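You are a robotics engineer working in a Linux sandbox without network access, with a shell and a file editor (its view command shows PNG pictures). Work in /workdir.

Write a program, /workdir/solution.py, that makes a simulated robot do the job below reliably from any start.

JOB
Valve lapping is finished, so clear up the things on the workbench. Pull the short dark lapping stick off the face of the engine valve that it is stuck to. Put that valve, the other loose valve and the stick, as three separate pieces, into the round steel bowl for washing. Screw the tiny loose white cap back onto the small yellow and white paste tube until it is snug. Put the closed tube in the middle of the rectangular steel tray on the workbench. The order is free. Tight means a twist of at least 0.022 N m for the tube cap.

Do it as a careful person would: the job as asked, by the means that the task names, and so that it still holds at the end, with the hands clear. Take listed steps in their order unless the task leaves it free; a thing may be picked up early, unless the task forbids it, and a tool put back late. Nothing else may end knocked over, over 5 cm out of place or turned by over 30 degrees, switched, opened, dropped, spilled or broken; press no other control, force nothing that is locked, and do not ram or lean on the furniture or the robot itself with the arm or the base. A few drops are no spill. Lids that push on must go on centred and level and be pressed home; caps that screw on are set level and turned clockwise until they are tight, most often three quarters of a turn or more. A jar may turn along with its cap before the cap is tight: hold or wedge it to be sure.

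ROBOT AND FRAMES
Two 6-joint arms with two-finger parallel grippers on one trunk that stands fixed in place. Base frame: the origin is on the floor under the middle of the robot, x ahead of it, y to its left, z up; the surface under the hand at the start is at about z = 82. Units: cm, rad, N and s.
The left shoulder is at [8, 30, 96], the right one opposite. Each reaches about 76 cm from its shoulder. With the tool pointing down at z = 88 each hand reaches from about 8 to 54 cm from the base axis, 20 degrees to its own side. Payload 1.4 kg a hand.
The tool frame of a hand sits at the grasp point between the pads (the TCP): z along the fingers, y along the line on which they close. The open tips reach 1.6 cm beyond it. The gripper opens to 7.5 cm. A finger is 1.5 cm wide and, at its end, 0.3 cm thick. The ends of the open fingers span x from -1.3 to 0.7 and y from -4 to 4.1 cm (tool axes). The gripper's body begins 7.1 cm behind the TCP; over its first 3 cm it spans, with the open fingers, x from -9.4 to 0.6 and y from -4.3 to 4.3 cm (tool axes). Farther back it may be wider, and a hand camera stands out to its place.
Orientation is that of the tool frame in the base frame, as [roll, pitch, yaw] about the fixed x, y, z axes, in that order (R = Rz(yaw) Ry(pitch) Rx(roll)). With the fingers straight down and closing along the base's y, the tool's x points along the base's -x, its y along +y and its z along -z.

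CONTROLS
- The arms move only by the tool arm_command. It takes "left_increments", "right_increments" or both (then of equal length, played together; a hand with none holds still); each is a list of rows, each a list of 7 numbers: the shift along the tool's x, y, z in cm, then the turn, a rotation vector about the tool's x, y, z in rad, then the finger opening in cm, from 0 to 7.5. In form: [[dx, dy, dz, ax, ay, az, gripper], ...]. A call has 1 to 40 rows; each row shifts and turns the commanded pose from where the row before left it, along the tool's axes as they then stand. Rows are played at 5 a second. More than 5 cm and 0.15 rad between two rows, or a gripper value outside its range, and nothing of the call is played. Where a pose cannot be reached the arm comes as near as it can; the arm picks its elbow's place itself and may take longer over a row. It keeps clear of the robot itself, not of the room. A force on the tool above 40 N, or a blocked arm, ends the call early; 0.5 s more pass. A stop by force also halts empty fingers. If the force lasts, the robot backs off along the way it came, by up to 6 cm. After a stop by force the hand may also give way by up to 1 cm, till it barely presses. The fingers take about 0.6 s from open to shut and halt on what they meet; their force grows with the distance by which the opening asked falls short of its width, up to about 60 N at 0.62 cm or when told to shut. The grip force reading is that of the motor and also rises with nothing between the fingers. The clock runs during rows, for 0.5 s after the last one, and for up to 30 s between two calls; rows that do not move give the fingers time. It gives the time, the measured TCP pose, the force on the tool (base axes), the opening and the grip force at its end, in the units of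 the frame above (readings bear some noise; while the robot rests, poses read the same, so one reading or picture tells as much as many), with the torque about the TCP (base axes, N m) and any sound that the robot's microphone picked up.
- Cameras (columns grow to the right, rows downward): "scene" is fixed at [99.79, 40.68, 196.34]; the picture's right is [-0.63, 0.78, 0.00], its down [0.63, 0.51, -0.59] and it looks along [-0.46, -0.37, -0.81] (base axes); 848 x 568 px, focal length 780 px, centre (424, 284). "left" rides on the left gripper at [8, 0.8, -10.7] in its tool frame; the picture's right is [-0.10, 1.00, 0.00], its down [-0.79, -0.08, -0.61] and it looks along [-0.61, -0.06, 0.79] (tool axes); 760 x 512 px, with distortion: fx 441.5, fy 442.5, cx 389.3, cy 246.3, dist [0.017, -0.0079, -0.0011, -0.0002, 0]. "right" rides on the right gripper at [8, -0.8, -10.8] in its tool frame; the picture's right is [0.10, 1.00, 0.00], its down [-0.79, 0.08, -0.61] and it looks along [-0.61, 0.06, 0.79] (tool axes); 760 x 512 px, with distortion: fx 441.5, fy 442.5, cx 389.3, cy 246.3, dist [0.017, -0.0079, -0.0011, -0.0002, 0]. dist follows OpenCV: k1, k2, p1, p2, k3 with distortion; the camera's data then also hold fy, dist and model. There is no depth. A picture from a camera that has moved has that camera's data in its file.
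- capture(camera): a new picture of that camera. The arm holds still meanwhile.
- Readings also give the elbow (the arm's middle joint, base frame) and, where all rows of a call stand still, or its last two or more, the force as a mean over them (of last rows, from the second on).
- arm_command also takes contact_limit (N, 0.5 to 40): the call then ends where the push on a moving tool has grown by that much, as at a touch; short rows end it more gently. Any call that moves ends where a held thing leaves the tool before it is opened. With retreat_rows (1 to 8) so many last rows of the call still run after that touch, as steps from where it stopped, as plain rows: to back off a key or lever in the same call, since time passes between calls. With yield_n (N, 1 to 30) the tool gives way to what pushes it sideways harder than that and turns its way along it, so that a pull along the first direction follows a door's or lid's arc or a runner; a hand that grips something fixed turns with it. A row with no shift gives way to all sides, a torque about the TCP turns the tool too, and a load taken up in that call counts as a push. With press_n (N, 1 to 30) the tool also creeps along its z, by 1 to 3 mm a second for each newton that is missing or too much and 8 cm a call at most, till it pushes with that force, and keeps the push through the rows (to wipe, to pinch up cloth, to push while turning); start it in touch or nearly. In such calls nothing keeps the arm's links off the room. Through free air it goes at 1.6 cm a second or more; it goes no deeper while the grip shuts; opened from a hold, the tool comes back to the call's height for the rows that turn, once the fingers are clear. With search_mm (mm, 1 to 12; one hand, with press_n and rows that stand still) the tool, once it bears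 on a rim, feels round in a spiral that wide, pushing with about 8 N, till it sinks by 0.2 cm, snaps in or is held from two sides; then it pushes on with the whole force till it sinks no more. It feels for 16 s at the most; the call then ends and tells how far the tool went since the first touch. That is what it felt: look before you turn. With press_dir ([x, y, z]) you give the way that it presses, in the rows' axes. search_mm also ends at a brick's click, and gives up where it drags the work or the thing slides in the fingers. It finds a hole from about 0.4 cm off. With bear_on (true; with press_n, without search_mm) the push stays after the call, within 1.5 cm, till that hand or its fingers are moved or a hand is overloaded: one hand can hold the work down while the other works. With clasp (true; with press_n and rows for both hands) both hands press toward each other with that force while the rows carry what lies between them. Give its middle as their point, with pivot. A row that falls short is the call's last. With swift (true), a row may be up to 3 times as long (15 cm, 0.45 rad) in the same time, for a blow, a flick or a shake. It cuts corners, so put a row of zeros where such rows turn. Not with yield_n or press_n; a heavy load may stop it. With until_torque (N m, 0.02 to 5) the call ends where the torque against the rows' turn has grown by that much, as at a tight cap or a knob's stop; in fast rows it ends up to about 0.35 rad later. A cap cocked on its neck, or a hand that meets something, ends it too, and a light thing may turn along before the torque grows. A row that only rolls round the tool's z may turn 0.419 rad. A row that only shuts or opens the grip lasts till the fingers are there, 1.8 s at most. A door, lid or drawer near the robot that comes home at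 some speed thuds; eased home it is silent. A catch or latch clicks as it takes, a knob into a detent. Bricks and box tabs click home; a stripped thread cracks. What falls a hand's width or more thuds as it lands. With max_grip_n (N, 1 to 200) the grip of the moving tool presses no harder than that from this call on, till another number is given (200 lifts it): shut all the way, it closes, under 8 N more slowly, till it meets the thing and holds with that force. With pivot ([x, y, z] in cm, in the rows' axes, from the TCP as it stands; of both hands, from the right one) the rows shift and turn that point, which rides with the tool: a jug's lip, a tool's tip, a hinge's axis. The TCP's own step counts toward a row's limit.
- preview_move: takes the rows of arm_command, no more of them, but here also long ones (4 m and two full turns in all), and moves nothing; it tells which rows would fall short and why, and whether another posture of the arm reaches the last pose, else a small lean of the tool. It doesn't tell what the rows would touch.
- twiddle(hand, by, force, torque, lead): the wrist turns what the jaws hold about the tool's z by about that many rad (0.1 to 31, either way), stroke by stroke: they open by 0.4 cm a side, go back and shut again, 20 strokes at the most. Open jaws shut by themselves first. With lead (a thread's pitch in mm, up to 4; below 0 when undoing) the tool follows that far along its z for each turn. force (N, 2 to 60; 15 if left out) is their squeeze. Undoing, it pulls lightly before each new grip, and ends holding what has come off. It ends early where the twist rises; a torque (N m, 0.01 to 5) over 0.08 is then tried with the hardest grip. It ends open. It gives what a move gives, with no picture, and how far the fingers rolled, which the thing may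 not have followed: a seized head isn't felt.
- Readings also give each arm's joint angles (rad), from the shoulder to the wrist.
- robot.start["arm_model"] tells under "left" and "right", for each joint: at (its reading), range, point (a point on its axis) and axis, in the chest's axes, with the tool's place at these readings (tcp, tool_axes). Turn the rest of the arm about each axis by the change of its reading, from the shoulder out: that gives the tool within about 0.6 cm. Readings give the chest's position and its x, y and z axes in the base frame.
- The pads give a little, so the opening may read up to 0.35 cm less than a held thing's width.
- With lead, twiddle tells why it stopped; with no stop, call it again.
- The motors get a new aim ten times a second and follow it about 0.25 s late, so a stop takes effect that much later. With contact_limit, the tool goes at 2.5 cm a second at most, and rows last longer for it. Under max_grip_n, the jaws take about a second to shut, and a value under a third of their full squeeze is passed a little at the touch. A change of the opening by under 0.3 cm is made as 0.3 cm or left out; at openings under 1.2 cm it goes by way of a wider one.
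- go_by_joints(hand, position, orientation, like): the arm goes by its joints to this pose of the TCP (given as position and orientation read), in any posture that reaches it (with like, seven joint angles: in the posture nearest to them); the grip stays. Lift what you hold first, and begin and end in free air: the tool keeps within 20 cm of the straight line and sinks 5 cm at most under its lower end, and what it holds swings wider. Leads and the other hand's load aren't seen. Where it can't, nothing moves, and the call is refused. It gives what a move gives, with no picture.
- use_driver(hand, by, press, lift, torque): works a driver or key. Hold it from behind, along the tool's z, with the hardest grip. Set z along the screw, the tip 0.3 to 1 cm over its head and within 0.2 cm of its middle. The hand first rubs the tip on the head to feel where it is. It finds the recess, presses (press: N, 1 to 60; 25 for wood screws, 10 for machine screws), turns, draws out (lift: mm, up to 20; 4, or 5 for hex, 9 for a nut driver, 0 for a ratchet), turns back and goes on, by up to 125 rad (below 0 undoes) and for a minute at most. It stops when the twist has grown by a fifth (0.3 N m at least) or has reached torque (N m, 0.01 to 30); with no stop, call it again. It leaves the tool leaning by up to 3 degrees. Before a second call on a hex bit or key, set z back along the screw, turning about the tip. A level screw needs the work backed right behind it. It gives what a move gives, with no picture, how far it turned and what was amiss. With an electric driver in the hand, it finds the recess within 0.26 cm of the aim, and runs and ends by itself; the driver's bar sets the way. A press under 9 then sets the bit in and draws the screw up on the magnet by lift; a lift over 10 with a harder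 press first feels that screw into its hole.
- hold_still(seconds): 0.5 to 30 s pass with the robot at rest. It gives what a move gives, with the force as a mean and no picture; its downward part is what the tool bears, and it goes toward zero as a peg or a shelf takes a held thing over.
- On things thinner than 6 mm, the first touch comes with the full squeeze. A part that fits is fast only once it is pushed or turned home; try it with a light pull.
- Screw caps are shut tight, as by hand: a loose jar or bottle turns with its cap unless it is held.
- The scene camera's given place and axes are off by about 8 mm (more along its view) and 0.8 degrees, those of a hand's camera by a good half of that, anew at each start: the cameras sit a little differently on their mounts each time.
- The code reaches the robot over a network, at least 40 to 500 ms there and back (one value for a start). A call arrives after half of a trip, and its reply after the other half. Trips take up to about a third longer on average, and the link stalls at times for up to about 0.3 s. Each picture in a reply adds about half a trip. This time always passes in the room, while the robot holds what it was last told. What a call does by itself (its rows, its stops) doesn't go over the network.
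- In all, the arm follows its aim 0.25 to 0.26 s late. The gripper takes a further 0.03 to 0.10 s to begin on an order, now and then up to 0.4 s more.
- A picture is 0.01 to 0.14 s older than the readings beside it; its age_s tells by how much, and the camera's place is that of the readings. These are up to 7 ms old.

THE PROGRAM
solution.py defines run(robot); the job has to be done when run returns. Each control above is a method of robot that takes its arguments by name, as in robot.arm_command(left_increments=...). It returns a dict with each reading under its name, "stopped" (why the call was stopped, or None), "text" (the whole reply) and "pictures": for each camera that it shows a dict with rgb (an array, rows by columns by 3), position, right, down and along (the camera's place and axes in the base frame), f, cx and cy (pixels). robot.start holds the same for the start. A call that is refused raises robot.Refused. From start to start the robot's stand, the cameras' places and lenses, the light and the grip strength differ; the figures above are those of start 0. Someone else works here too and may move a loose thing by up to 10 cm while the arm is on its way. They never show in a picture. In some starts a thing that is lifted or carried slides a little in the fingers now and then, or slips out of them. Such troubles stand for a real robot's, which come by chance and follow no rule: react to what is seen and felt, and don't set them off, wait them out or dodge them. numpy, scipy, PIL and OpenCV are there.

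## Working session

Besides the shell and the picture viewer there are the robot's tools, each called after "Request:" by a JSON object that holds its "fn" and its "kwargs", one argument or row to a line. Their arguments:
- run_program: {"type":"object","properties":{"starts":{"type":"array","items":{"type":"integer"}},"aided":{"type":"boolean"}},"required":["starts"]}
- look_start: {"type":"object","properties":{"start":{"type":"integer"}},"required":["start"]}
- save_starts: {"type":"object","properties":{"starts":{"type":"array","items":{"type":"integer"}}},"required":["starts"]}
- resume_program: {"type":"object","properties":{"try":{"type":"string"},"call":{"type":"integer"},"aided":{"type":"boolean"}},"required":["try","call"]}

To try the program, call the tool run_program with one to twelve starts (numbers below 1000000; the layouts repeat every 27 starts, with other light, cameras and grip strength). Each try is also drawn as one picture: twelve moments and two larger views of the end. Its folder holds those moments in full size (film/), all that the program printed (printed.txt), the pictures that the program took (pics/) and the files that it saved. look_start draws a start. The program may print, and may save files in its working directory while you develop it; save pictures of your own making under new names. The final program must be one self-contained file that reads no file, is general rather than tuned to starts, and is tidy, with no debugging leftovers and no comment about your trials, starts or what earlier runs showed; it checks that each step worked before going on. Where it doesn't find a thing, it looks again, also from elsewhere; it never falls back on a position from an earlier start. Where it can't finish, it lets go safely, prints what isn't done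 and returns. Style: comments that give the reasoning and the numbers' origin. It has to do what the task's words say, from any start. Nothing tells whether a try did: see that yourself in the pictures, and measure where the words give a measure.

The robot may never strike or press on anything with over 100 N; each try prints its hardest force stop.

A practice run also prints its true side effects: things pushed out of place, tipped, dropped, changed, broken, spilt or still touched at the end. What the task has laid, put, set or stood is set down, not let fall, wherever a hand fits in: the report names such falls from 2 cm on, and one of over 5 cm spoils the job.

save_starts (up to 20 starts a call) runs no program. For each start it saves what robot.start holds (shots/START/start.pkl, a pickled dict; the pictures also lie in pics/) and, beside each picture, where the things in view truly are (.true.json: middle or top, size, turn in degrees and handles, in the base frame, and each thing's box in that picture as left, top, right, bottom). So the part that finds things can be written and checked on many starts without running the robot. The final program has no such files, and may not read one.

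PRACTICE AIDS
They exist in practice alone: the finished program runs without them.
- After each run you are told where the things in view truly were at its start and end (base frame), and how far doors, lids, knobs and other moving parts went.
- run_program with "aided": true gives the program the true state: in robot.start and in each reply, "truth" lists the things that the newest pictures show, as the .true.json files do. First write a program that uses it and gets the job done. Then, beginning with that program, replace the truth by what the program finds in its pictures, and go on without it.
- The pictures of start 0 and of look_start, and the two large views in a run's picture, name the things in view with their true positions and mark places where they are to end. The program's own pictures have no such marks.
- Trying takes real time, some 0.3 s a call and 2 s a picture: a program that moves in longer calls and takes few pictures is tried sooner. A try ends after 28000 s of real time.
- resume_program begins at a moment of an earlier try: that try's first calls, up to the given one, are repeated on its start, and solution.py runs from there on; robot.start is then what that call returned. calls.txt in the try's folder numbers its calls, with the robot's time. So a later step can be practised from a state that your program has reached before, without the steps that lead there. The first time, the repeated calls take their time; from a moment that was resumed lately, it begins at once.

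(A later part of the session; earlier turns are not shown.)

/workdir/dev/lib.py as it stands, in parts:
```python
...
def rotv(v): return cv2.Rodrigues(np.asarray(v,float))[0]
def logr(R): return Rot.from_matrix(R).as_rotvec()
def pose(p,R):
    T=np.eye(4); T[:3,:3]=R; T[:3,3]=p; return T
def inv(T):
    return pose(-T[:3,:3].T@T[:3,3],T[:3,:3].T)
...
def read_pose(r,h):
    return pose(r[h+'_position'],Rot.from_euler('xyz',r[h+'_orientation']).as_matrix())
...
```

Request:
{"fn": "run_program", "kwargs": {
  "starts": [0],
  "aided": true
}}

```text
start 0: the program ran to its end; ended at 82 s after 73 calls; force stops 0; side effects: none; picture: runs/004_start0/film.png
truly, at the start (base frame, cm): intake valve middle [46.9, 5.4, 83.5], turned -90.0 degrees; steel wash bowl middle [58.0, 18.0, 85.0], turned -90.0 degrees; exhaust valve middle [42.9, 15.2, 82.6], turned 148.0 degrees; lapping stick middle [40.9, 8.2, 82.9], turned -90.0 degrees; valve paste tube middle [40.0, -16.1, 82.9], turned 90.0 degrees; small steel tray middle [56.0, -22.0, 84.0], turned -90.0 degrees; wire brush middle [37.4, -48.6, 82.8], turned -90.0 degrees; paint brush middle [60.0, -48.0, 82.7], turned -70.0 degrees; tube cap middle [40.0, 0.0, 82.4], turned -90.0 degrees; cotton rag middle [62.8, 57.6, 82.1], its own corners [[52.0, 68.3, 82.2], [52.1, 46.7, 82.2], [73.9, 46.8, 82.1], [73.5, 68.8, 82.2]], 98% lying open
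truly, at the end (base frame, cm): intake valve middle [46.9, 5.4, 83.5], turned -90.0 degrees; steel wash bowl middle [58.0, 18.0, 85.0], turned -90.0 degrees; exhaust valve middle [42.9, 15.2, 82.6], turned 148.0 degrees; lapping stick middle [40.9, 8.2, 82.9], turned -90.0 degrees; valve paste tube middle [42.9, -6.8, 82.9], turned 87.0 degrees; small steel tray middle [56.0, -22.0, 84.0], turned -90.0 degrees; wire brush middle [37.4, -48.6, 82.8], turned -90.0 degrees; tube cap middle [40.0, 0.0, 82.4], turned -90.0 degrees; paint brush middle [60.0, -48.0, 82.7], turned -70.0 degrees; cotton rag middle [62.8, 57.6, 82.1], its own corners [[52.0, 68.3, 82.2], [52.1, 46.7, 82.2], [73.9, 46.8, 82.1], [73.5, 68.8, 82.2]], 98% lying open
.12, 1.57, 0.12] w 7.51 0.1 None
 14.7 left [38.02, 2.92, 87.98] [-3.14, -0.005, 2.709] F [-5.9, 4.6, -1.4] q [0.68, 0.81, 1.08, 1.25, 1.57, 0.24] w 7.51 0.0 None
 16.9 left [38.9, 0.07, 85.84] [3.136, -0.005, 2.527] F [-5.0, 4.2, -0.7] q [0.73, 0.97, 0.88, 1.3, 1.58, 0.12] w 7.51 0.1 None
 20.2 left [38.96, 0.19, 85.82] [-3.138, -0.01, 1.746] F [-2.7, 4.2, -1.4] q [0.79, 0.93, 0.96, 1.26, 1.57, -0.6] w 7.51 0.0 None
 25.6 left [38.95, -0.05, 87.98] [-3.14, -0.005, -2.787] F [4.7, -5.2, 0.2] q [0.65, 0.84, 1.04, 1.26, 1.57, 1.01] w 7.51 0.1 None
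 29.4 left [40.0, 4.96, 89.99] [3.14, 0.438, 2.616] F [3.3, -3.7, 0.4] q [0.64, 0.38, 1.71, 0.62, 1.62, 0.11] w 7.51 0.1 None
 32.5 left [39.99, 4.94, 89.96] [2.703, 0.003, 2.613] F [-6.5, 7.4, -0.8] q [0.77, 0.94, 0.84, 1.47, 2.0, 0.27] w 7.51 0.1 None
 36.1 left [39.98, 4.95, 89.76] [-2.704, -0.009, 2.623] F [3.9, -2.9, 0.9] q [0.47, 0.83, 1.04, 1.3, 1.13, -0.05] w 7.51 0.0 None
 40.3 left [42.04, 14.04, 86.97] [-3.142, 0.003, -2.611] F [8.5, -2.4, 0.4] q [0.33, 0.64, 1.43, 1.08, 1.57, 0.86] w 7.51 0.0 None
 43.8 left [53.99, 19.01, 94.41] [3.138, 0.445, 2.967] F [-11.5, 2.1, -3.7] q [0.23, 0.64, 1.15, 0.92, 1.6, 0.05] w 7.51 0.0 None
 47.4 left [34.97, 30.02, 94.97] [-3.14, -0.003, 3.14] F [3.9, 0.4, 1.2] q [0.0, 0.24, 1.67, 1.23, 1.57, -0.0] w 7.51 0.1 None
 49.8 right [39.98, -25.01, 94.0] [-3.138, -0.003, -3.14] F [6.4, -0.7, 0.4] q [0.13, 0.46, 1.42, 1.27, 1.57, 0.13] w 7.51 0.0 None
 52.3 right [39.98, -16.01, 92.01] [-3.14, -0.002, -2.791] F [-4.5, -0.1, -0.9] q [0.39, 0.56, 1.34, 1.24, 1.57, 0.04] w 7.51 0.1 None
 55.1 right [40.04, -16.04, 87.89] [-3.14, 0.002, -2.353] F [0.9, -1.0, 0.6] q [0.43, 0.58, 1.48, 1.08, 1.57, -0.36] w 7.51 0.1 None
 58.6 right [39.93, -15.9, 86.92] [-3.136, 0.004, -1.566] F [8.0, 3.2, 0.4] q [0.5, 0.5, 1.64, 0.99, 1.57, -1.08] w 7.51 0.0 None
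 65.2 right [40.0, -15.94, 87.1] [3.138, 0.002, 2.356] F [6.9, 1.9, 0.1] q [0.29, 0.5, 1.63, 1.0, 1.57, 1.07] w 7.51 0.1 None
 68.4 right [39.98, -15.95, 86.98] [-3.14, 0.0, 1.655] F [3.5, 0.5, -0.9] q [0.27, 0.4, 1.79, 0.96, 1.57, 1.76] w 7.51 0.1 None
 74.3 right [37.94, -5.09, 90.01] [3.14, 0.0, -2.527] F [-9.4, -8.1, -0.7] q [0.66, 0.74, 1.14, 1.27, 1.57, 0.04] w 7.51 0.1 None
 78.1 right [53.37, -21.81, 94.37] [3.14, 0.454, -2.967] F [4.8, 2.0, 1.7] q [0.17, 0.57, 1.25, 0.87, 1.57, -0.0] w 7.51 0.1 None
 81.7 right [34.87, -30.15, 94.97] [3.14, -0.002, -3.14] F [-0.7, 0.3, -0.8] q [-0.0, 0.24, 1.68, 1.23, 1.57, -0.0] w 7.51 0.0 None
```

```bash
cd /workdir; cat > dev/mont.py <<'EOF'
import sys,pickle,cv2,numpy as np
def mont(ims,out,cols=3,scale=1.0,labels=None):
    H=max(i.shape[0] for i in ims); W=max(i.shape[1] for i in ims); o=[]
    for k,i in enumerate(ims):
        c=np.zeros((H,W,3),np.uint8); c[:i.shape[0],:i.shape[1]]=i if i.ndim==3 else i[...,None]
        c=cv2.resize(c,None,fx=scale,fy=scale,interpolation=cv2.INTER_AREA if scale<1 else cv2.INTER_CUBIC)
        cv2.putText(c,str(labels[k] if labels else k),(4,16),0,0.55,(0,255,255),2); o.append(c)
    while len(o)%cols: o.append(np.zeros_like(o[0]))
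    cv2.imwrite(out,np.vstack([np.hstack(o[r:r+cols]) for r in range(0,len(o),cols)])[...,::-1])
if __name__=='__main__':
    d=pickle.load(open(sys.argv[1]+'/data.pkl','rb'))['shots']
    idx=eval(sys.argv[2]) if len(sys.argv)>2 else range(len(d))
    mont([d[i]['rgb'] for i in idx],'/workdir/dev/o.png',int(sys.argv[3]) if len(sys.argv)>3 else 3,float(sys.argv[4]) if len(sys.argv)>4 else 0.6,[f"{i} {d[i]['cam']} {d[i]['tag']}" for i in idx])
EOF
python3 dev/mont.py runs/004_start0 "[1,3,4,6,12,13,16,18,20]" 3 0.75
```

```text
(no output)
```

View /workdir/dev/o.png

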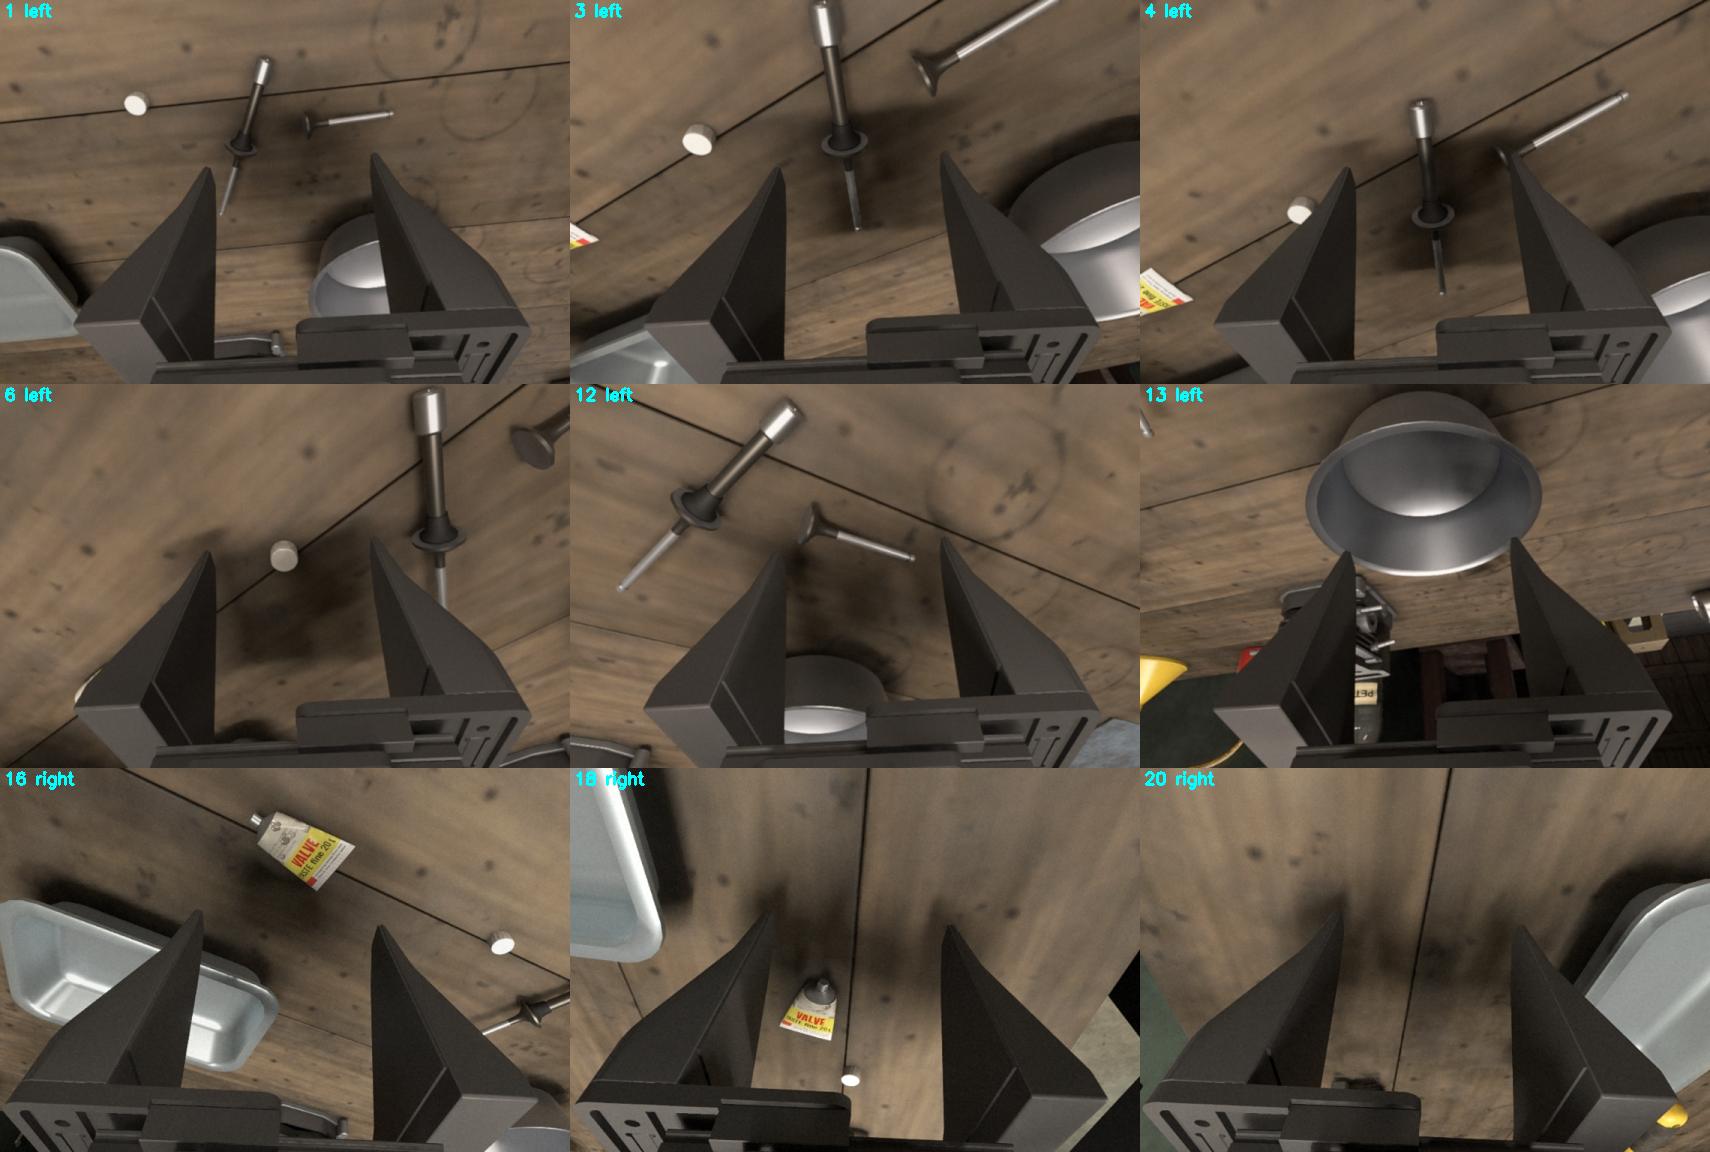

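```bash
cd /workdir; cat >> dev/lib.py <<'EOF'
def cam_pose(p):
    R=np.array([p['right'],p['down'],p['along']]).T
    return pose(p['position'],Rot.from_matrix(R).as_matrix())
def cam_K(p): return np.array([[p['f'],0,p['cx']],[0,p.get('fy',p['f']),p['cy']],[0,0,1.]])
def cam_D(p): return np.array(p.get('dist',np.zeros(5)),float)
def proj(p,X,C=None):
    C=cam_pose(p) if C is None else C
    X=np.asarray(X,float); Y=(X.reshape(-1,3)-C[:3,3])@C[:3,:3]
    return cv2.projectPoints(Y,np.zeros(3),np.zeros(3),cam_K(p),cam_D(p))[0].reshape(X.shape[:-1]+(2,))
def rays(p,uv,C=None):
    C=cam_pose(p) if C is None else C
    n=cv2.undistortPoints(np.asarray(uv,float).reshape(-1,1,2),cam_K(p),cam_D(p)).reshape(-1,2)
    return np.c_[n,np.ones(len(n))]@C[:3,:3].T
def onplane(p,uv,z,C=None):
    C=cam_pose(p) if C is None else C
    d=rays(p,uv,C); return C[:3,3]+d*((z-C[2,3])/d[:,2])[:,None]
EOF
cat > dev/t1.py <<'EOF'
import sys; sys.path.insert(0,'/workdir/dev')
from lib import *
d=pickle.load(open('runs/004_start0/data.pkl','rb'))['shots']
for i,p in enumerate(d):
    t=[x for x in p['truth'] if x['name']=='tube cap']
    if t and 'box' in t[0]:
        b=t[0]['box']; print(i,b,[(b[0]+b[2])/2,(b[1]+b[3])/2],proj(p,[40,0,82.45]).round(1))
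    if p['cam']!='scene':
        T=read_pose(p['state'],p['cam']); X=inv(T)@cam_pose(p)
        if i in(0,5,15,20): print(np.round(X,3))
print(d[5]['truth'][0])
EOF
python3 dev/t1.py
```

```text
[[-9.6000e-02 -7.8600e-01 -6.1000e-01  7.9900e+00]
 [ 9.9500e-01 -7.6000e-02 -5.8000e-02  7.5600e-01]
 [-1.0000e-03 -6.1300e-01  7.9000e-01 -1.0744e+01]
 [ 0.0000e+00  0.0000e+00  0.0000e+00  1.0000e+00]]
[[-9.8000e-02 -7.8600e-01 -6.1100e-01  7.9970e+00]
 [ 9.9500e-01 -7.8000e-02 -6.0000e-02  6.5500e-01]
 [-1.0000e-03 -6.1400e-01  7.8900e-01 -1.0761e+01]
 [ 0.0000e+00  0.0000e+00  0.0000e+00  1.0000e+00]]
[[  0.099  -0.786  -0.61    8.074]
 [  0.995   0.078   0.061  -0.906]
 [  0.     -0.613   0.79  -10.833]
 [  0.      0.      0.      1.   ]]
[[  0.098  -0.787  -0.609   7.862]
 [  0.995   0.078   0.06   -0.899]
 [ -0.     -0.612   0.791 -10.819]
 [  0.      0.      0.      1.   ]]
{'name': 'intake valve', 'centre': [46.9, 5.4, 83.5], 'size': [2.5, 2.5, 6.8], 'yaw': -90.0, 'tilt': 95, 'foot_top_z': [81.8, 85.3]}
```

```bash
cd /workdir; cat > dev/ba.py <<'EOF'
"true camera poses from the bench's texture (dev tool)"
import sys; sys.path.insert(0,'/workdir/dev')
from lib import *
from scipy.optimize import least_squares
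RES=0.06; X0,X1,Y0,Y1=24,72,-45,45
GX,GY=np.meshgrid(np.arange(X0,X1,RES),np.arange(Y0,Y1,RES),indexing='ij')
def woodmask(rgb):
    f=cv2.GaussianBlur(rgb.astype(np.float32),(0,0),2)+2
    rb=np.log(f[...,0]/f[...,2]); rg=np.log(f[...,0]/f[...,1])
    m0=np.median(rb[:200]);
    m=((rb>m0-0.17)&(rb<m0+0.3)).astype(np.uint8)
    m=cv2.morphologyEx(m,cv2.MORPH_CLOSE,np.ones((9,9)))
    return cv2.erode(m,np.ones((13,13)))
def ortho(p,C,shift=(0,0)):
    if 'hp' not in p:
        p['hp']=np.log(p['rgb'].astype(np.float32).mean(2)+8); p['m']=woodmask(p['rgb'])
    Y=(np.stack([GX+shift[0],GY+shift[1],np.full_like(GX,82)],-1)-C[:3,3])@C[:3,:3]
    z=np.maximum(Y[...,2],1e-3); x=Y[...,0]/z; y=Y[...,1]/z; r2=np.minimum(x*x+y*y,3); k=cam_D(p); K=cam_K(p)
    g=1+k[0]*r2+k[1]*r2*r2
    u=((x*g+2*k[2]*x*y+k[3]*(r2+2*x*x))*K[0,0]+K[0,2]).astype(np.float32); v=((y*g+k[2]*(r2+2*y*y)+2*k[3]*x*y)*K[1,1]+K[1,2]).astype(np.float32)
    im=cv2.remap(p['hp'],u,v,cv2.INTER_LINEAR); m=cv2.remap(p['m'],u,v,cv2.INTER_NEAREST)
    if p['cam']!='scene': m=m*(z<36)
    m=m.astype(np.float32)
    bl=lambda s: cv2.GaussianBlur(im*m,(0,0),s)/(cv2.GaussianBlur(m,(0,0),s)+1e-4)
    return np.clip(bl(1.5)-bl(10),-0.12,0.12)*m,m
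def match(a,ma,b,mb,rad,P=32,thr=0.6,step=32):
    out=[]; both=cv2.erode(ma,np.ones((2*P+1,2*P+1)))*mb
    for i in range(P+rad,a.shape[0]-P-rad,step):
        for j in range(P+rad,a.shape[1]-P-rad,step):
            if not both[i,j]: continue
            s=cv2.matchTemplate(b[i-P-rad:i+P+rad+1,j-P-rad:j+P+rad+1],a[i-P:i+P+1,j-P:j+P+1],cv2.TM_CCOEFF_NORMED)
            _,mx,_,(x,y)=cv2.minMaxLoc(s)
            if mx<thr or not(0<x<2*rad and 0<y<2*rad): continue
            s2=s.copy(); s2[max(0,y-6):y+7,max(0,x-6):x+7]=-1
            if s2.max()>mx-0.06: continue
            dx=(s[y,x-1]-s[y,x+1])/(2*(s[y,x-1]-2*mx+s[y,x+1])); dy=(s[y-1,x]-s[y+1,x])/(2*(s[y-1,x]-2*mx+s[y+1,x]))
            out.append([X0+i*RES,Y0+j*RES,X0+(i+y+dy-rad)*RES,Y0+(j+x+dx-rad)*RES])
    return np.array(out).reshape(-1,4)
def pert(C,x): return pose(C[:3,3]+x[:3],rotv(x[3:])@C[:3,:3])
def hit(C,n):
    d=n@C[:3,:3].T; return (C[:3,3]+d*((82-C[2,3])/d[:,2])[:,None])[:,:2]
def torays(C,xy):
    return (np.c_[xy,np.full(len(xy),82.)]-C[:3,3])@C[:3,:3]
def register(p,ref,mref,shift=(0,0),C=None,rads=(50,14,8)):
    C=cam_pose(p) if C is None else C; C0=C
    for rad in rads:
        a,ma=ortho(p,C,shift); M=match(a,ma,ref,mref,rad,thr=0.5,step=24)
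        if len(M)<8: return None,len(M),9
        n=torays(C,M[:,:2]+shift)
        f=lambda x: np.r_[(hit(pert(C,x),n)-M[:,2:]-shift).ravel(),x[:3]*0.01,x[3:]*0.1]
        s=least_squares(f,np.zeros(6),loss='soft_l1',f_scale=0.1); s=least_squares(f,s.x,loss='cauchy',f_scale=0.04)
        C=pert(C,s.x)
    return C,len(M),np.median(np.abs(s.fun[:-6]))
EOF
cat > dev/mkmap.py <<'EOF'
import sys; sys.path.insert(0,'/workdir/dev')
from ba import *
import json
# scene poses: first from true boxes, then mutual registration
P=[];Cs=[];S=[]
for i in range(40):
    p=pickle.load(open(f'shots/{i}/start.pkl','rb'))['pictures']['scene']; p['cam']='scene'
    t={x['name']:x for x in json.load(open(f'shots/{i}/pics/000_scene.true.json'))['things']}
    sh=np.array(t['tube cap']['centre'][:2])-[40,0]
    f=cv2.GaussianBlur(p['rgb'].astype(np.float32),(0,0),1)+2; rb=np.log(f[...,0]/f[...,2])
    c=proj(p,[50+sh[0],sh[1],82]).astype(int); m0=np.median(rb[c[1]-25:c[1]+25,c[0]-25:c[0]+25])
    m=((rb>m0-0.2)&(rb<m0+0.25)).astype(np.uint8); m=cv2.erode(cv2.morphologyEx(m,cv2.MORPH_CLOSE,np.ones((3,3))),np.ones((5,5)))
    for x in t.values():
        b=x['box']; m[max(0,b[1]-2):b[3]+3,max(0,b[0]-2):b[2]+3]=0
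    p['m']=m; p['hp']=np.log(p['rgb'].astype(np.float32).mean(2)+8)
    P.append(p);Cs.append(cam_pose(p));S.append(sh)
ref,mref=ortho(P[30],Cs[30],S[30])
for it in range(2):
    acc=0;w=0;new=[]
    for p,C,sh in zip(P,Cs,S):
        C1,n,e=register(p,ref,mref,sh,C,(60,12) if it==0 else (10,))
        new.append(C1 if C1 is not None else C)
        if C1 is None: print('fail'); continue
        a,m=ortho(p,C1,sh); acc=acc+a; w=w+m
    Cs=new; ref=(acc/(w+1e-6)).astype(np.float32); mref=(w>2).astype(np.float32); print(it,n,e,flush=True)
# gauge: homography map->true, by the mean over the 40 nominal poses
g=np.array([[x,y] for x in range(30,70,5) for y in range(-40,41,5)],float)
tr=np.mean([hit(cam_pose(p),torays(C,g+sh))-sh for p,C,sh in zip(P,Cs,S)],0)
H,_=cv2.findHomography((tr-[X0,Y0])[:,::-1]/RES,(g-[X0,Y0])[:,::-1]/RES)
print(np.abs(tr-g).mean(0))
ref=cv2.warpPerspective(ref,H,ref.shape[::-1],flags=cv2.WARP_INVERSE_MAP|cv2.INTER_LINEAR); mref=cv2.warpPerspective(mref,H,ref.shape[::-1],flags=cv2.WARP_INVERSE_MAP|cv2.INTER_NEAREST)
pickle.dump((ref,mref),open('dev/map.pkl','wb'))
cv2.imwrite('dev/o.png',np.clip(128+ref*1000,0,255).astype(np.uint8))
EOF
time python3 dev/mkmap.py
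```

```text
Traceback (most recent call last):
  File "/workdir/dev/mkmap.py", line 14, in <module>
    b=x['box']; m[max(0,b[1]-2):b[3]+3,max(0,b[0]-2):b[2]+3]=0
      ~^^^^^^^
KeyError: 'box'

real	0m0.496s
user	0m0.559s
sys	0m0.092s
```

View /workdir/dev/o.png

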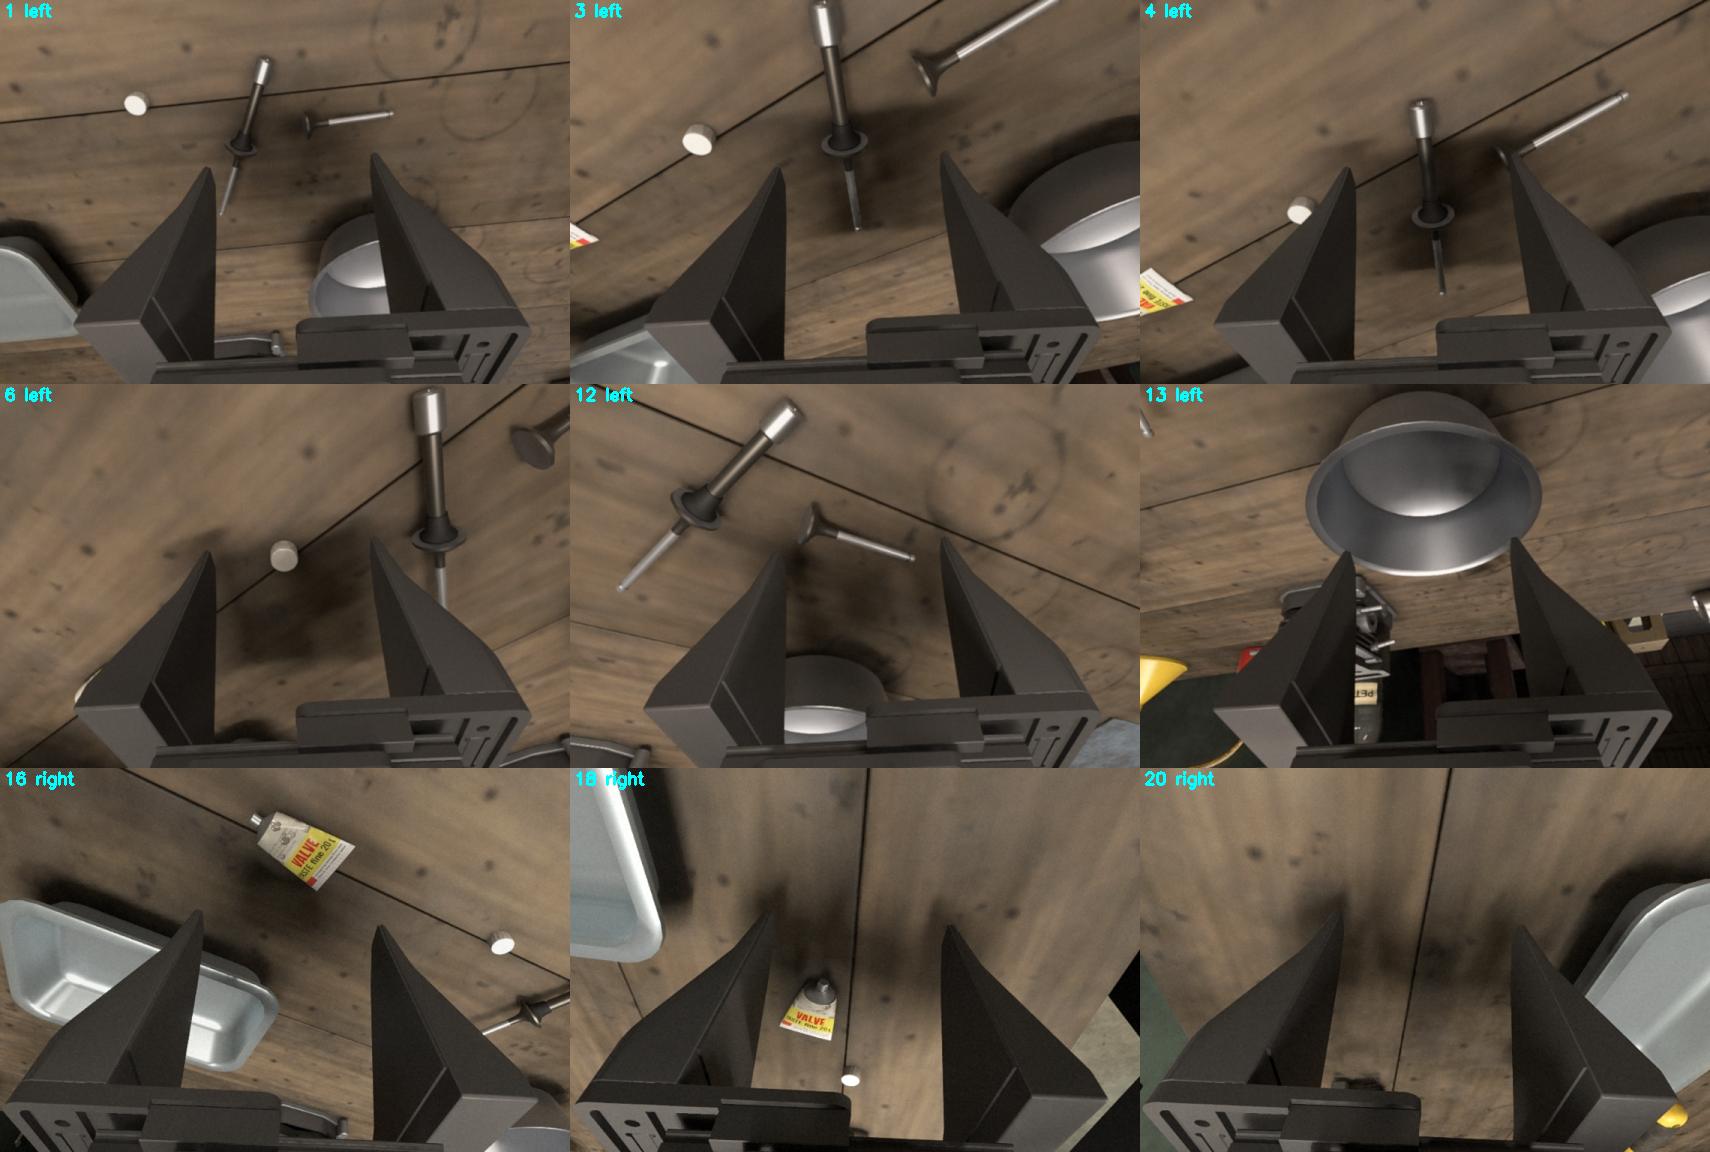

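```bash
cd /workdir; sed -i "s/b=x\['box'\];/b=x.get('box',[0,0,0,0]);/" dev/mkmap.py; time python3 dev/mkmap.py
```

```text
fail
0 458 0.020151254759205983
fail
1 526 0.011522264621319778
[1.40632403 0.84211052]
real	0m45.122s
user	0m45.258s
sys	0m0.692s
```

View /workdir/dev/o.png

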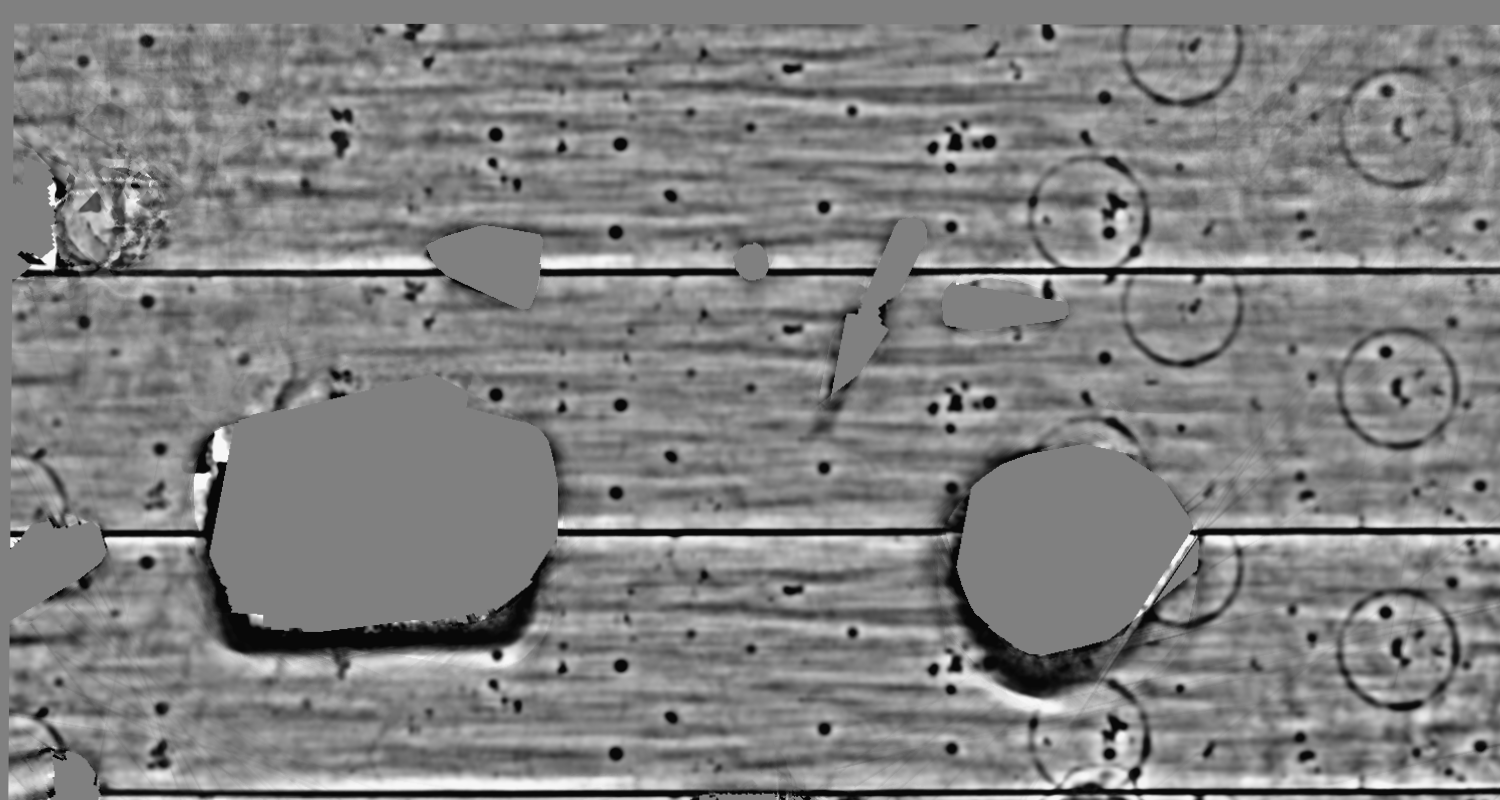

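```bash
cd /workdir; cat > dev/t2.py <<'EOF'
import sys; sys.path.insert(0,'/workdir/dev')
from ba import *
ref,mref=pickle.load(open('dev/map.pkl','rb'))
d=pickle.load(open(sys.argv[1]+'/data.pkl','rb'))['shots']; sh=eval(sys.argv[2])
np.set_printoptions(precision=2,suppress=True,linewidth=200)
s0=pickle.load(open('shots/0/start.pkl','rb'))
for i,p in enumerate(d):
    C=cam_pose(p); C1,n,e=register(p,ref,mref,sh)
    if C1 is None: print(i,'fail',n); continue
    if p['cam']=='scene': print(C1[:3,3]-C[:3,3],np.degrees(logr(C1[:3,:3]@C[:3,:3].T))); continue
    h=p['cam']; X=inv(read_pose(s0,h))@cam_pose(s0['pictures'][h])
    T=C@inv(X); T1=C1@inv(X); E=inv(T)@T1
    print(i,h,n,round(e,3),'q',np.array(p['state'][h+'_joint angles'])[J],'dTCP',T1[:3,3]-T[:3,3],'drot',np.degrees(logr(T1[:3,:3]@T[:3,:3].T)),'tool:',E[:3,3],np.degrees(logr(E[:3,:3])))
EOF
time python3 dev/t2.py runs/004_start0 "(0,0)"
```

```text
0 left 165 0.013 q [0.26 0.49 1.36 1.28 1.57 0.26] dTCP [-1.31  0.68  0.78] drot [1.96 1.84 0.23] tool: [ 1.31  0.69 -0.78] [-1.97  1.83 -0.24]
1 left 174 0.016 q [0.48 0.66 1.1  1.37 1.57 0.48] dTCP [-1.21  0.86  0.63] drot [2.62 1.37 0.2 ] tool: [ 1.21  0.86 -0.63] [-2.62  1.36 -0.2 ]
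2 left 84 0.009 q [0.56 0.74 1.14 1.27 1.57 0.13] dTCP [-1.    1.36  0.75] drot [2.67 1.13 0.31] tool: [ 1.49  0.82 -0.74] [-1.94  2.15 -0.32]
3 left 69 0.013 q [0.54 0.74 1.21 1.03 1.59 0.1 ] dTCP [-1.29  1.27  0.25] drot [2.69 1.59 0.16] tool: [ 1.65  0.6  -0.52] [-1.76  2.58  0.13]
4 left 48 0.009 q [0.56 0.74 1.26 1.12 1.57 0.12] dTCP [-1.    1.42  0.67] drot [2.61 1.01 0.29] tool: [ 1.5   0.86 -0.69] [-1.94  2.02 -0.28]
5 left 77 0.009 q [0.68 0.81 1.08 1.25 1.57 0.24] dTCP [-0.85  1.52  0.62] drot [2.87 0.82 0.34] tool: [ 1.41  1.02 -0.62] [-2.26  1.95 -0.35]
6 left 71 0.014 q [0.73 0.97 0.88 1.29 1.58 0.12] dTCP [-0.72  1.66  0.62] drot [2.93 0.65 0.32] tool: [ 1.55  0.95 -0.61] [-2.02  2.22 -0.32]
7 left 42 0.009 q [ 0.79  0.93  0.96  1.26  1.57 -0.6 ] dTCP [0.16 2.1  0.6 ] drot [2.88 0.69 0.37] tool: [ 2.04  0.52 -0.58] [ 0.18  2.95 -0.37]
8 left 88 0.012 q [0.65 0.84 1.04 1.26 1.57 1.01] dTCP [-1.23  0.46  0.37] drot [ 3.2   0.99 -0.09] tool: [ 0.99  0.85 -0.36] [-3.35 -0.19  0.07]
9 left 92 0.013 q [0.64 0.38 1.71 0.62 1.62 0.11] dTCP [-1.23  1.53 -0.37] drot [2.67 1.4  0.46] tool: [ 1.81  0.71 -0.44] [-1.65  2.55  0.27]
10 left 97 0.017 q [0.77 0.94 0.84 1.47 2.   0.27] dTCP [-0.8   1.21  0.86] drot [ 2.62  0.4  -0.03] tool: [ 1.3   0.95 -0.51] [-2.06  1.49  0.74]
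11 left 163 0.01 q [ 0.47  0.83  1.04  1.3   1.13 -0.05] dTCP [-0.94  1.44  0.42] drot [ 2.85  1.52 -0.02] tool: [ 1.53  0.54 -0.7 ] [-1.72  2.48 -1.16]
12 left 52 0.017 q [0.33 0.64 1.43 1.08 1.57 0.86] dTCP [-1.27  0.08  0.51] drot [2.29 1.92 0.04] tool: [ 1.05  0.71 -0.51] [-2.95  0.49 -0.03]
13 left 81 0.007 q [0.23 0.64 1.15 0.92 1.6  0.05] dTCP [-1.66  0.57 -0.32] drot [1.64 2.44 0.5 ] tool: [ 1.7   0.27 -0.46] [-1.29  2.68  0.06]
14 left 192 0.018 q [ 0.    0.24  1.67  1.23  1.57 -0.  ] dTCP [-1.4   0.26  0.82] drot [ 1.22  2.39 -0.04] tool: [ 1.41  0.26 -0.81] [-1.22  2.39  0.03]
15 right 95 0.017 q [0.13 0.46 1.42 1.27 1.57 0.13] dTCP [-0.18  0.23 -0.27] drot [-3.97 -4.33 -1.23] tool: [0.18 0.23 0.27] [ 3.97 -4.32  1.24]
16 right 70 0.019 q [0.39 0.56 1.34 1.24 1.57 0.04] dTCP [-0.31  0.7  -0.2 ] drot [-3.2  -5.41 -1.33] tool: [0.05 0.76 0.2 ] [ 4.86 -3.98  1.33]
17 right 87 0.017 q [ 0.43  0.58  1.48  1.08  1.57 -0.36] dTCP [-0.2   0.56 -0.05] drot [-2.97 -5.32 -1.43] tool: [-0.26  0.53  0.05] [ 5.87 -1.64  1.42]
18 right 53 0.014 q [ 0.5   0.5   1.64  0.99  1.57 -1.08] dTCP [-0.17  0.48  0.24] drot [-2.57 -5.09 -1.3 ] tool: [-0.48  0.16 -0.23] [5.09 2.59 1.27]
19 right 53 0.017 q [0.29 0.5  1.63 1.   1.57 1.07] dTCP [ 0.02  0.51 -0.34] drot [-3.54 -4.69 -0.83] tool: [0.34 0.37 0.34] [-0.81 -5.82  0.81]
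20 right 82 0.02 q [0.27 0.4  1.79 0.95 1.57 1.76] dTCP [ 0.21  0.21 -0.17] drot [-3.7  -4.71 -1.15] tool: [0.19 0.23 0.17] [-4.38 -4.08  1.15]
21 right 96 0.014 q [0.66 0.74 1.14 1.27 1.57 0.04] dTCP [-0.28  0.93 -0.33] drot [-2.03 -5.81 -1.29] tool: [-0.31  0.92  0.33] [ 5.01 -3.59  1.27]
22 right 38 0.014 q [ 0.17  0.57  1.25  0.87  1.57 -0.  ] dTCP [-0.24  0.73  0.36] drot [-2.44 -3.48 -2.66] tool: [-0.06  0.76 -0.38] [ 3.87 -3.01  1.06]
23 right 113 0.029 q [-0.01  0.24  1.68  1.23  1.57 -0.01] dTCP [-0.22  0.02 -0.16] drot [-4.39 -3.88 -1.13] tool: [0.22 0.02 0.16] [ 4.4  -3.87  1.12]
[-0.03  0.68  1.15] [-0.3  -0.58 -0.16]
real	0m13.461s
user	0m13.643s
sys	0m0.419s
```

```bash
cd /workdir; cat > dev/t3.py <<'EOF'
import sys; sys.path.insert(0,'/workdir/dev')
from ba import *
ref,mref=pickle.load(open('dev/map.pkl','rb'))
run=sys.argv[1]; sh=eval(sys.argv[2]); st=int(run.split('start')[-1])
np.set_printoptions(precision=2,suppress=True,linewidth=200)
s0=pickle.load(open(f'shots/{st}/start.pkl','rb'))
if not os.path.exists(run+'/reg.pkl'):
    d=pickle.load(open(run+'/data.pkl','rb'))['shots']; out=[]
    for p in d:
        if p['cam']=='scene': continue
        C1,n,e=register(p,ref,mref,sh)
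        if C1 is not None and n>25 and e<0.035: out.append((p['cam'],cam_pose(p),C1,np.array(p['state'][p['cam']+'_joint angles'])[J]))
    pickle.dump(out,open(run+'/reg.pkl','wb'))
out=pickle.load(open(run+'/reg.pkl','rb'))
for h in('left','right'):
    K=Kin(s0,h); X=inv(read_pose(s0,h))@cam_pose(s0['pictures'][h])
    D=[(C,C1,K.ik(C@inv(X),q)) for hh,C,C1,q in out if hh==h]
    def res(x,mode):
        r=[]
        for C,C1,q in D:
            dq=x[:6].copy()
            if mode>=1:
                F,Jm=K.fk(q,True); dq=dq+x[12:18]*Jm[2]*-0.001
            T=K.fk(q+dq)@inv(K.fk(q))@C@inv(X)
            if mode>=2: T=pose(x[18:21],rotv(x[21:24]))@T
            T=T@pose(x[6:9],rotv(x[9:12]))
            E=inv(T)@C1@inv(X); r.append(np.r_[E[:3,3],np.degrees(logr(E[:3,:3]))*0.3])
        return np.array(r)
    for mode in(0,1,2):
        s=least_squares(lambda x:np.r_[res(x,mode).ravel(),x*0.02],np.zeros(24)); r=res(s.x,mode)
        print(h,mode,'dq',np.degrees(s.x[:6]),'cam',s.x[6:9],np.degrees(s.x[9:12]),'flex',s.x[12:18],'base',s.x[18:21],np.degrees(s.x[21:]))
        print('   rms',np.sqrt((r**2).mean(0))/[1,1,1,.3,.3,.3])
EOF
time python3 dev/t3.py runs/004_start0 "(0,0)"
```

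```text
left 0 dq [-0.16  1.38 -1.6   2.64  1.57  0.14] cam [ 1.09  0.13 -0.73] [-0.    0.03  0.13] flex [0. 0. 0. 0. 0. 0.] base [0. 0. 0.] [0. 0. 0.]
   rms [0.11 0.21 0.06 0.23 0.19 0.18]
left 1 dq [-0.15  2.03 -3.18  3.12  1.56  0.04] cam [ 1.1   0.13 -0.56] [-0.   -0.03  0.01] flex [-0.   -0.25  0.83 -0.01 -0.23 -0.41] base [0. 0. 0.] [0. 0. 0.]
   rms [0.09 0.2  0.05 0.25 0.15 0.17]
left 2 dq [-3.36  0.02  0.52  2.63  1.17 -1.39] cam [ 1.21  0.04 -0.46] [-0.   -0.19 -2.12] flex [ 0.    0.22 -0.17  0.88  0.58  0.57] base [ 0.15  0.54 -0.12] [ 0.02 -0.74 -3.92]
   rms [0.04 0.09 0.04 0.03 0.11 0.15]
right 0 dq [ 2.58 -2.42  3.99 -4.62  4.96  4.67] cam [ 0.16 -0.06 -0.15] [-0.04 -0.17 -1.06] flex [0. 0. 0. 0. 0. 0.] base [0. 0. 0.] [0. 0. 0.]
   rms [0.17 0.18 0.16 0.27 0.25 0.21]
right 1 dq [ 2.65 -5.58  6.52 -4.09  4.84  4.01] cam [ 0.31 -0.08  0.25] [ 0.17  0.51 -0.38] flex [ 0.    1.26 -2.11  2.57  3.4   0.18] base [0. 0. 0.] [0. 0. 0.]
   rms [0.13 0.17 0.08 0.27 0.31 0.2 ]
right 2 dq [-0.33 -0.84  0.96 -2.34  4.6   3.57] cam [ 0.1  -0.    0.46] [-0.05 -0.02 -1.06] flex [ 0.    0.57 -0.72  1.15  0.39  0.17] base [-0.08  0.37 -0.22] [ 0.11 -1.27  1.79]
   rms [0.05 0.05 0.03 0.11 0.08 0.18]
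real	0m13.705s
user	0m13.677s
sys	0m0.452s
```

```bash
cd /workdir; cat > dev/t4.py <<'EOF'
import sys; sys.path.insert(0,'/workdir/dev')
from lib import *
from mont import mont
np.set_printoptions(precision=2,suppress=True,linewidth=200)
ims=[]
for i in range(12):
    s=pickle.load(open(f'shots/{i}/start.pkl','rb')); o=[]
    for h in('left','right'):
        p=s['pictures'][h]; X=inv(read_pose(s,h))@cam_pose(p); o+= [X[:3,3],np.degrees(logr(X[:3,:3])),p['cx'],p['cy'],p['fy'],p['dist'][0]]
        if i<6: ims.append(p['rgb'])
    print(i,*o)
mont(ims,'dev/o.png',4,0.6)
EOF
python3 dev/t4.py
```

```text
0 [  7.99   0.76 -10.71] [-28.52 -31.45  91.75] 389.3 246.3 442.5 0.017 [  8.08  -0.88 -10.82] [-30.51 -27.75  81.01] 389.3 246.3 442.5 0.017
1 [  7.97   0.83 -10.78] [-28.44 -31.41  91.77] 389.3 246.3 442.5 0.017 [  7.98  -0.69 -10.82] [-30.58 -27.67  81.11] 389.3 246.3 442.5 0.017
2 [  8.01   0.72 -10.79] [-28.42 -31.43  91.71] 389.3 246.3 442.5 0.017 [  8.01  -0.86 -10.81] [-30.53 -27.76  81.03] 389.3 246.3 442.5 0.017
3 [  8.03   0.83 -10.82] [-28.46 -31.36  91.72] 389.3 246.3 442.5 0.017 [  8.11  -0.78 -10.8 ] [-30.6  -27.73  81.12] 389.3 246.3 442.5 0.017
4 [  8.06   0.8  -10.8 ] [-28.36 -31.31  91.79] 389.3 246.3 442.5 0.017 [  8.13  -0.83 -10.83] [-30.47 -27.69  81.1 ] 389.3 246.3 442.5 0.017
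5 [  7.91   0.8  -10.79] [-28.4  -31.25  91.85] 389.3 246.3 442.5 0.017 [  7.95  -0.66 -10.82] [-30.52 -27.65  81.12] 389.3 246.3 442.5 0.017
6 [  7.89   0.83 -10.77] [-28.66 -31.42  91.77] 389.3 246.3 442.5 0.017 [  7.89  -0.64 -10.82] [-30.62 -27.75  81.12] 389.3 246.3 442.5 0.017
7 [  8.     0.74 -10.8 ] [-28.55 -31.32  91.74] 389.3 246.3 442.5 0.017 [  7.96  -0.89 -10.81] [-30.63 -27.72  81.09] 389.3 246.3 442.5 0.017
8 [  8.06   0.76 -10.77] [-28.39 -31.32  91.75] 389.3 246.3 442.5 0.017 [  8.04  -0.86 -10.81] [-30.53 -27.63  81.08] 389.3 246.3 442.5 0.017
9 [  8.03   0.76 -10.77] [-28.5  -31.39  91.69] 389.3 246.3 442.5 0.017 [  7.96  -0.92 -10.8 ] [-30.55 -27.69  81.09] 389.3 246.3 442.5 0.017
10 [  8.     0.71 -10.8 ] [-28.45 -31.43  91.68] 389.3 246.3 442.5 0.017 [  8.    -0.91 -10.81] [-30.67 -27.83  81.04] 389.3 246.3 442.5 0.017
11 [  7.91   0.73 -10.76] [-28.46 -31.28  91.69] 389.3 246.3 442.5 0.017 [  7.86  -0.79 -10.81] [-30.55 -27.68  81.07] 389.3 246.3 442.5 0.017
```

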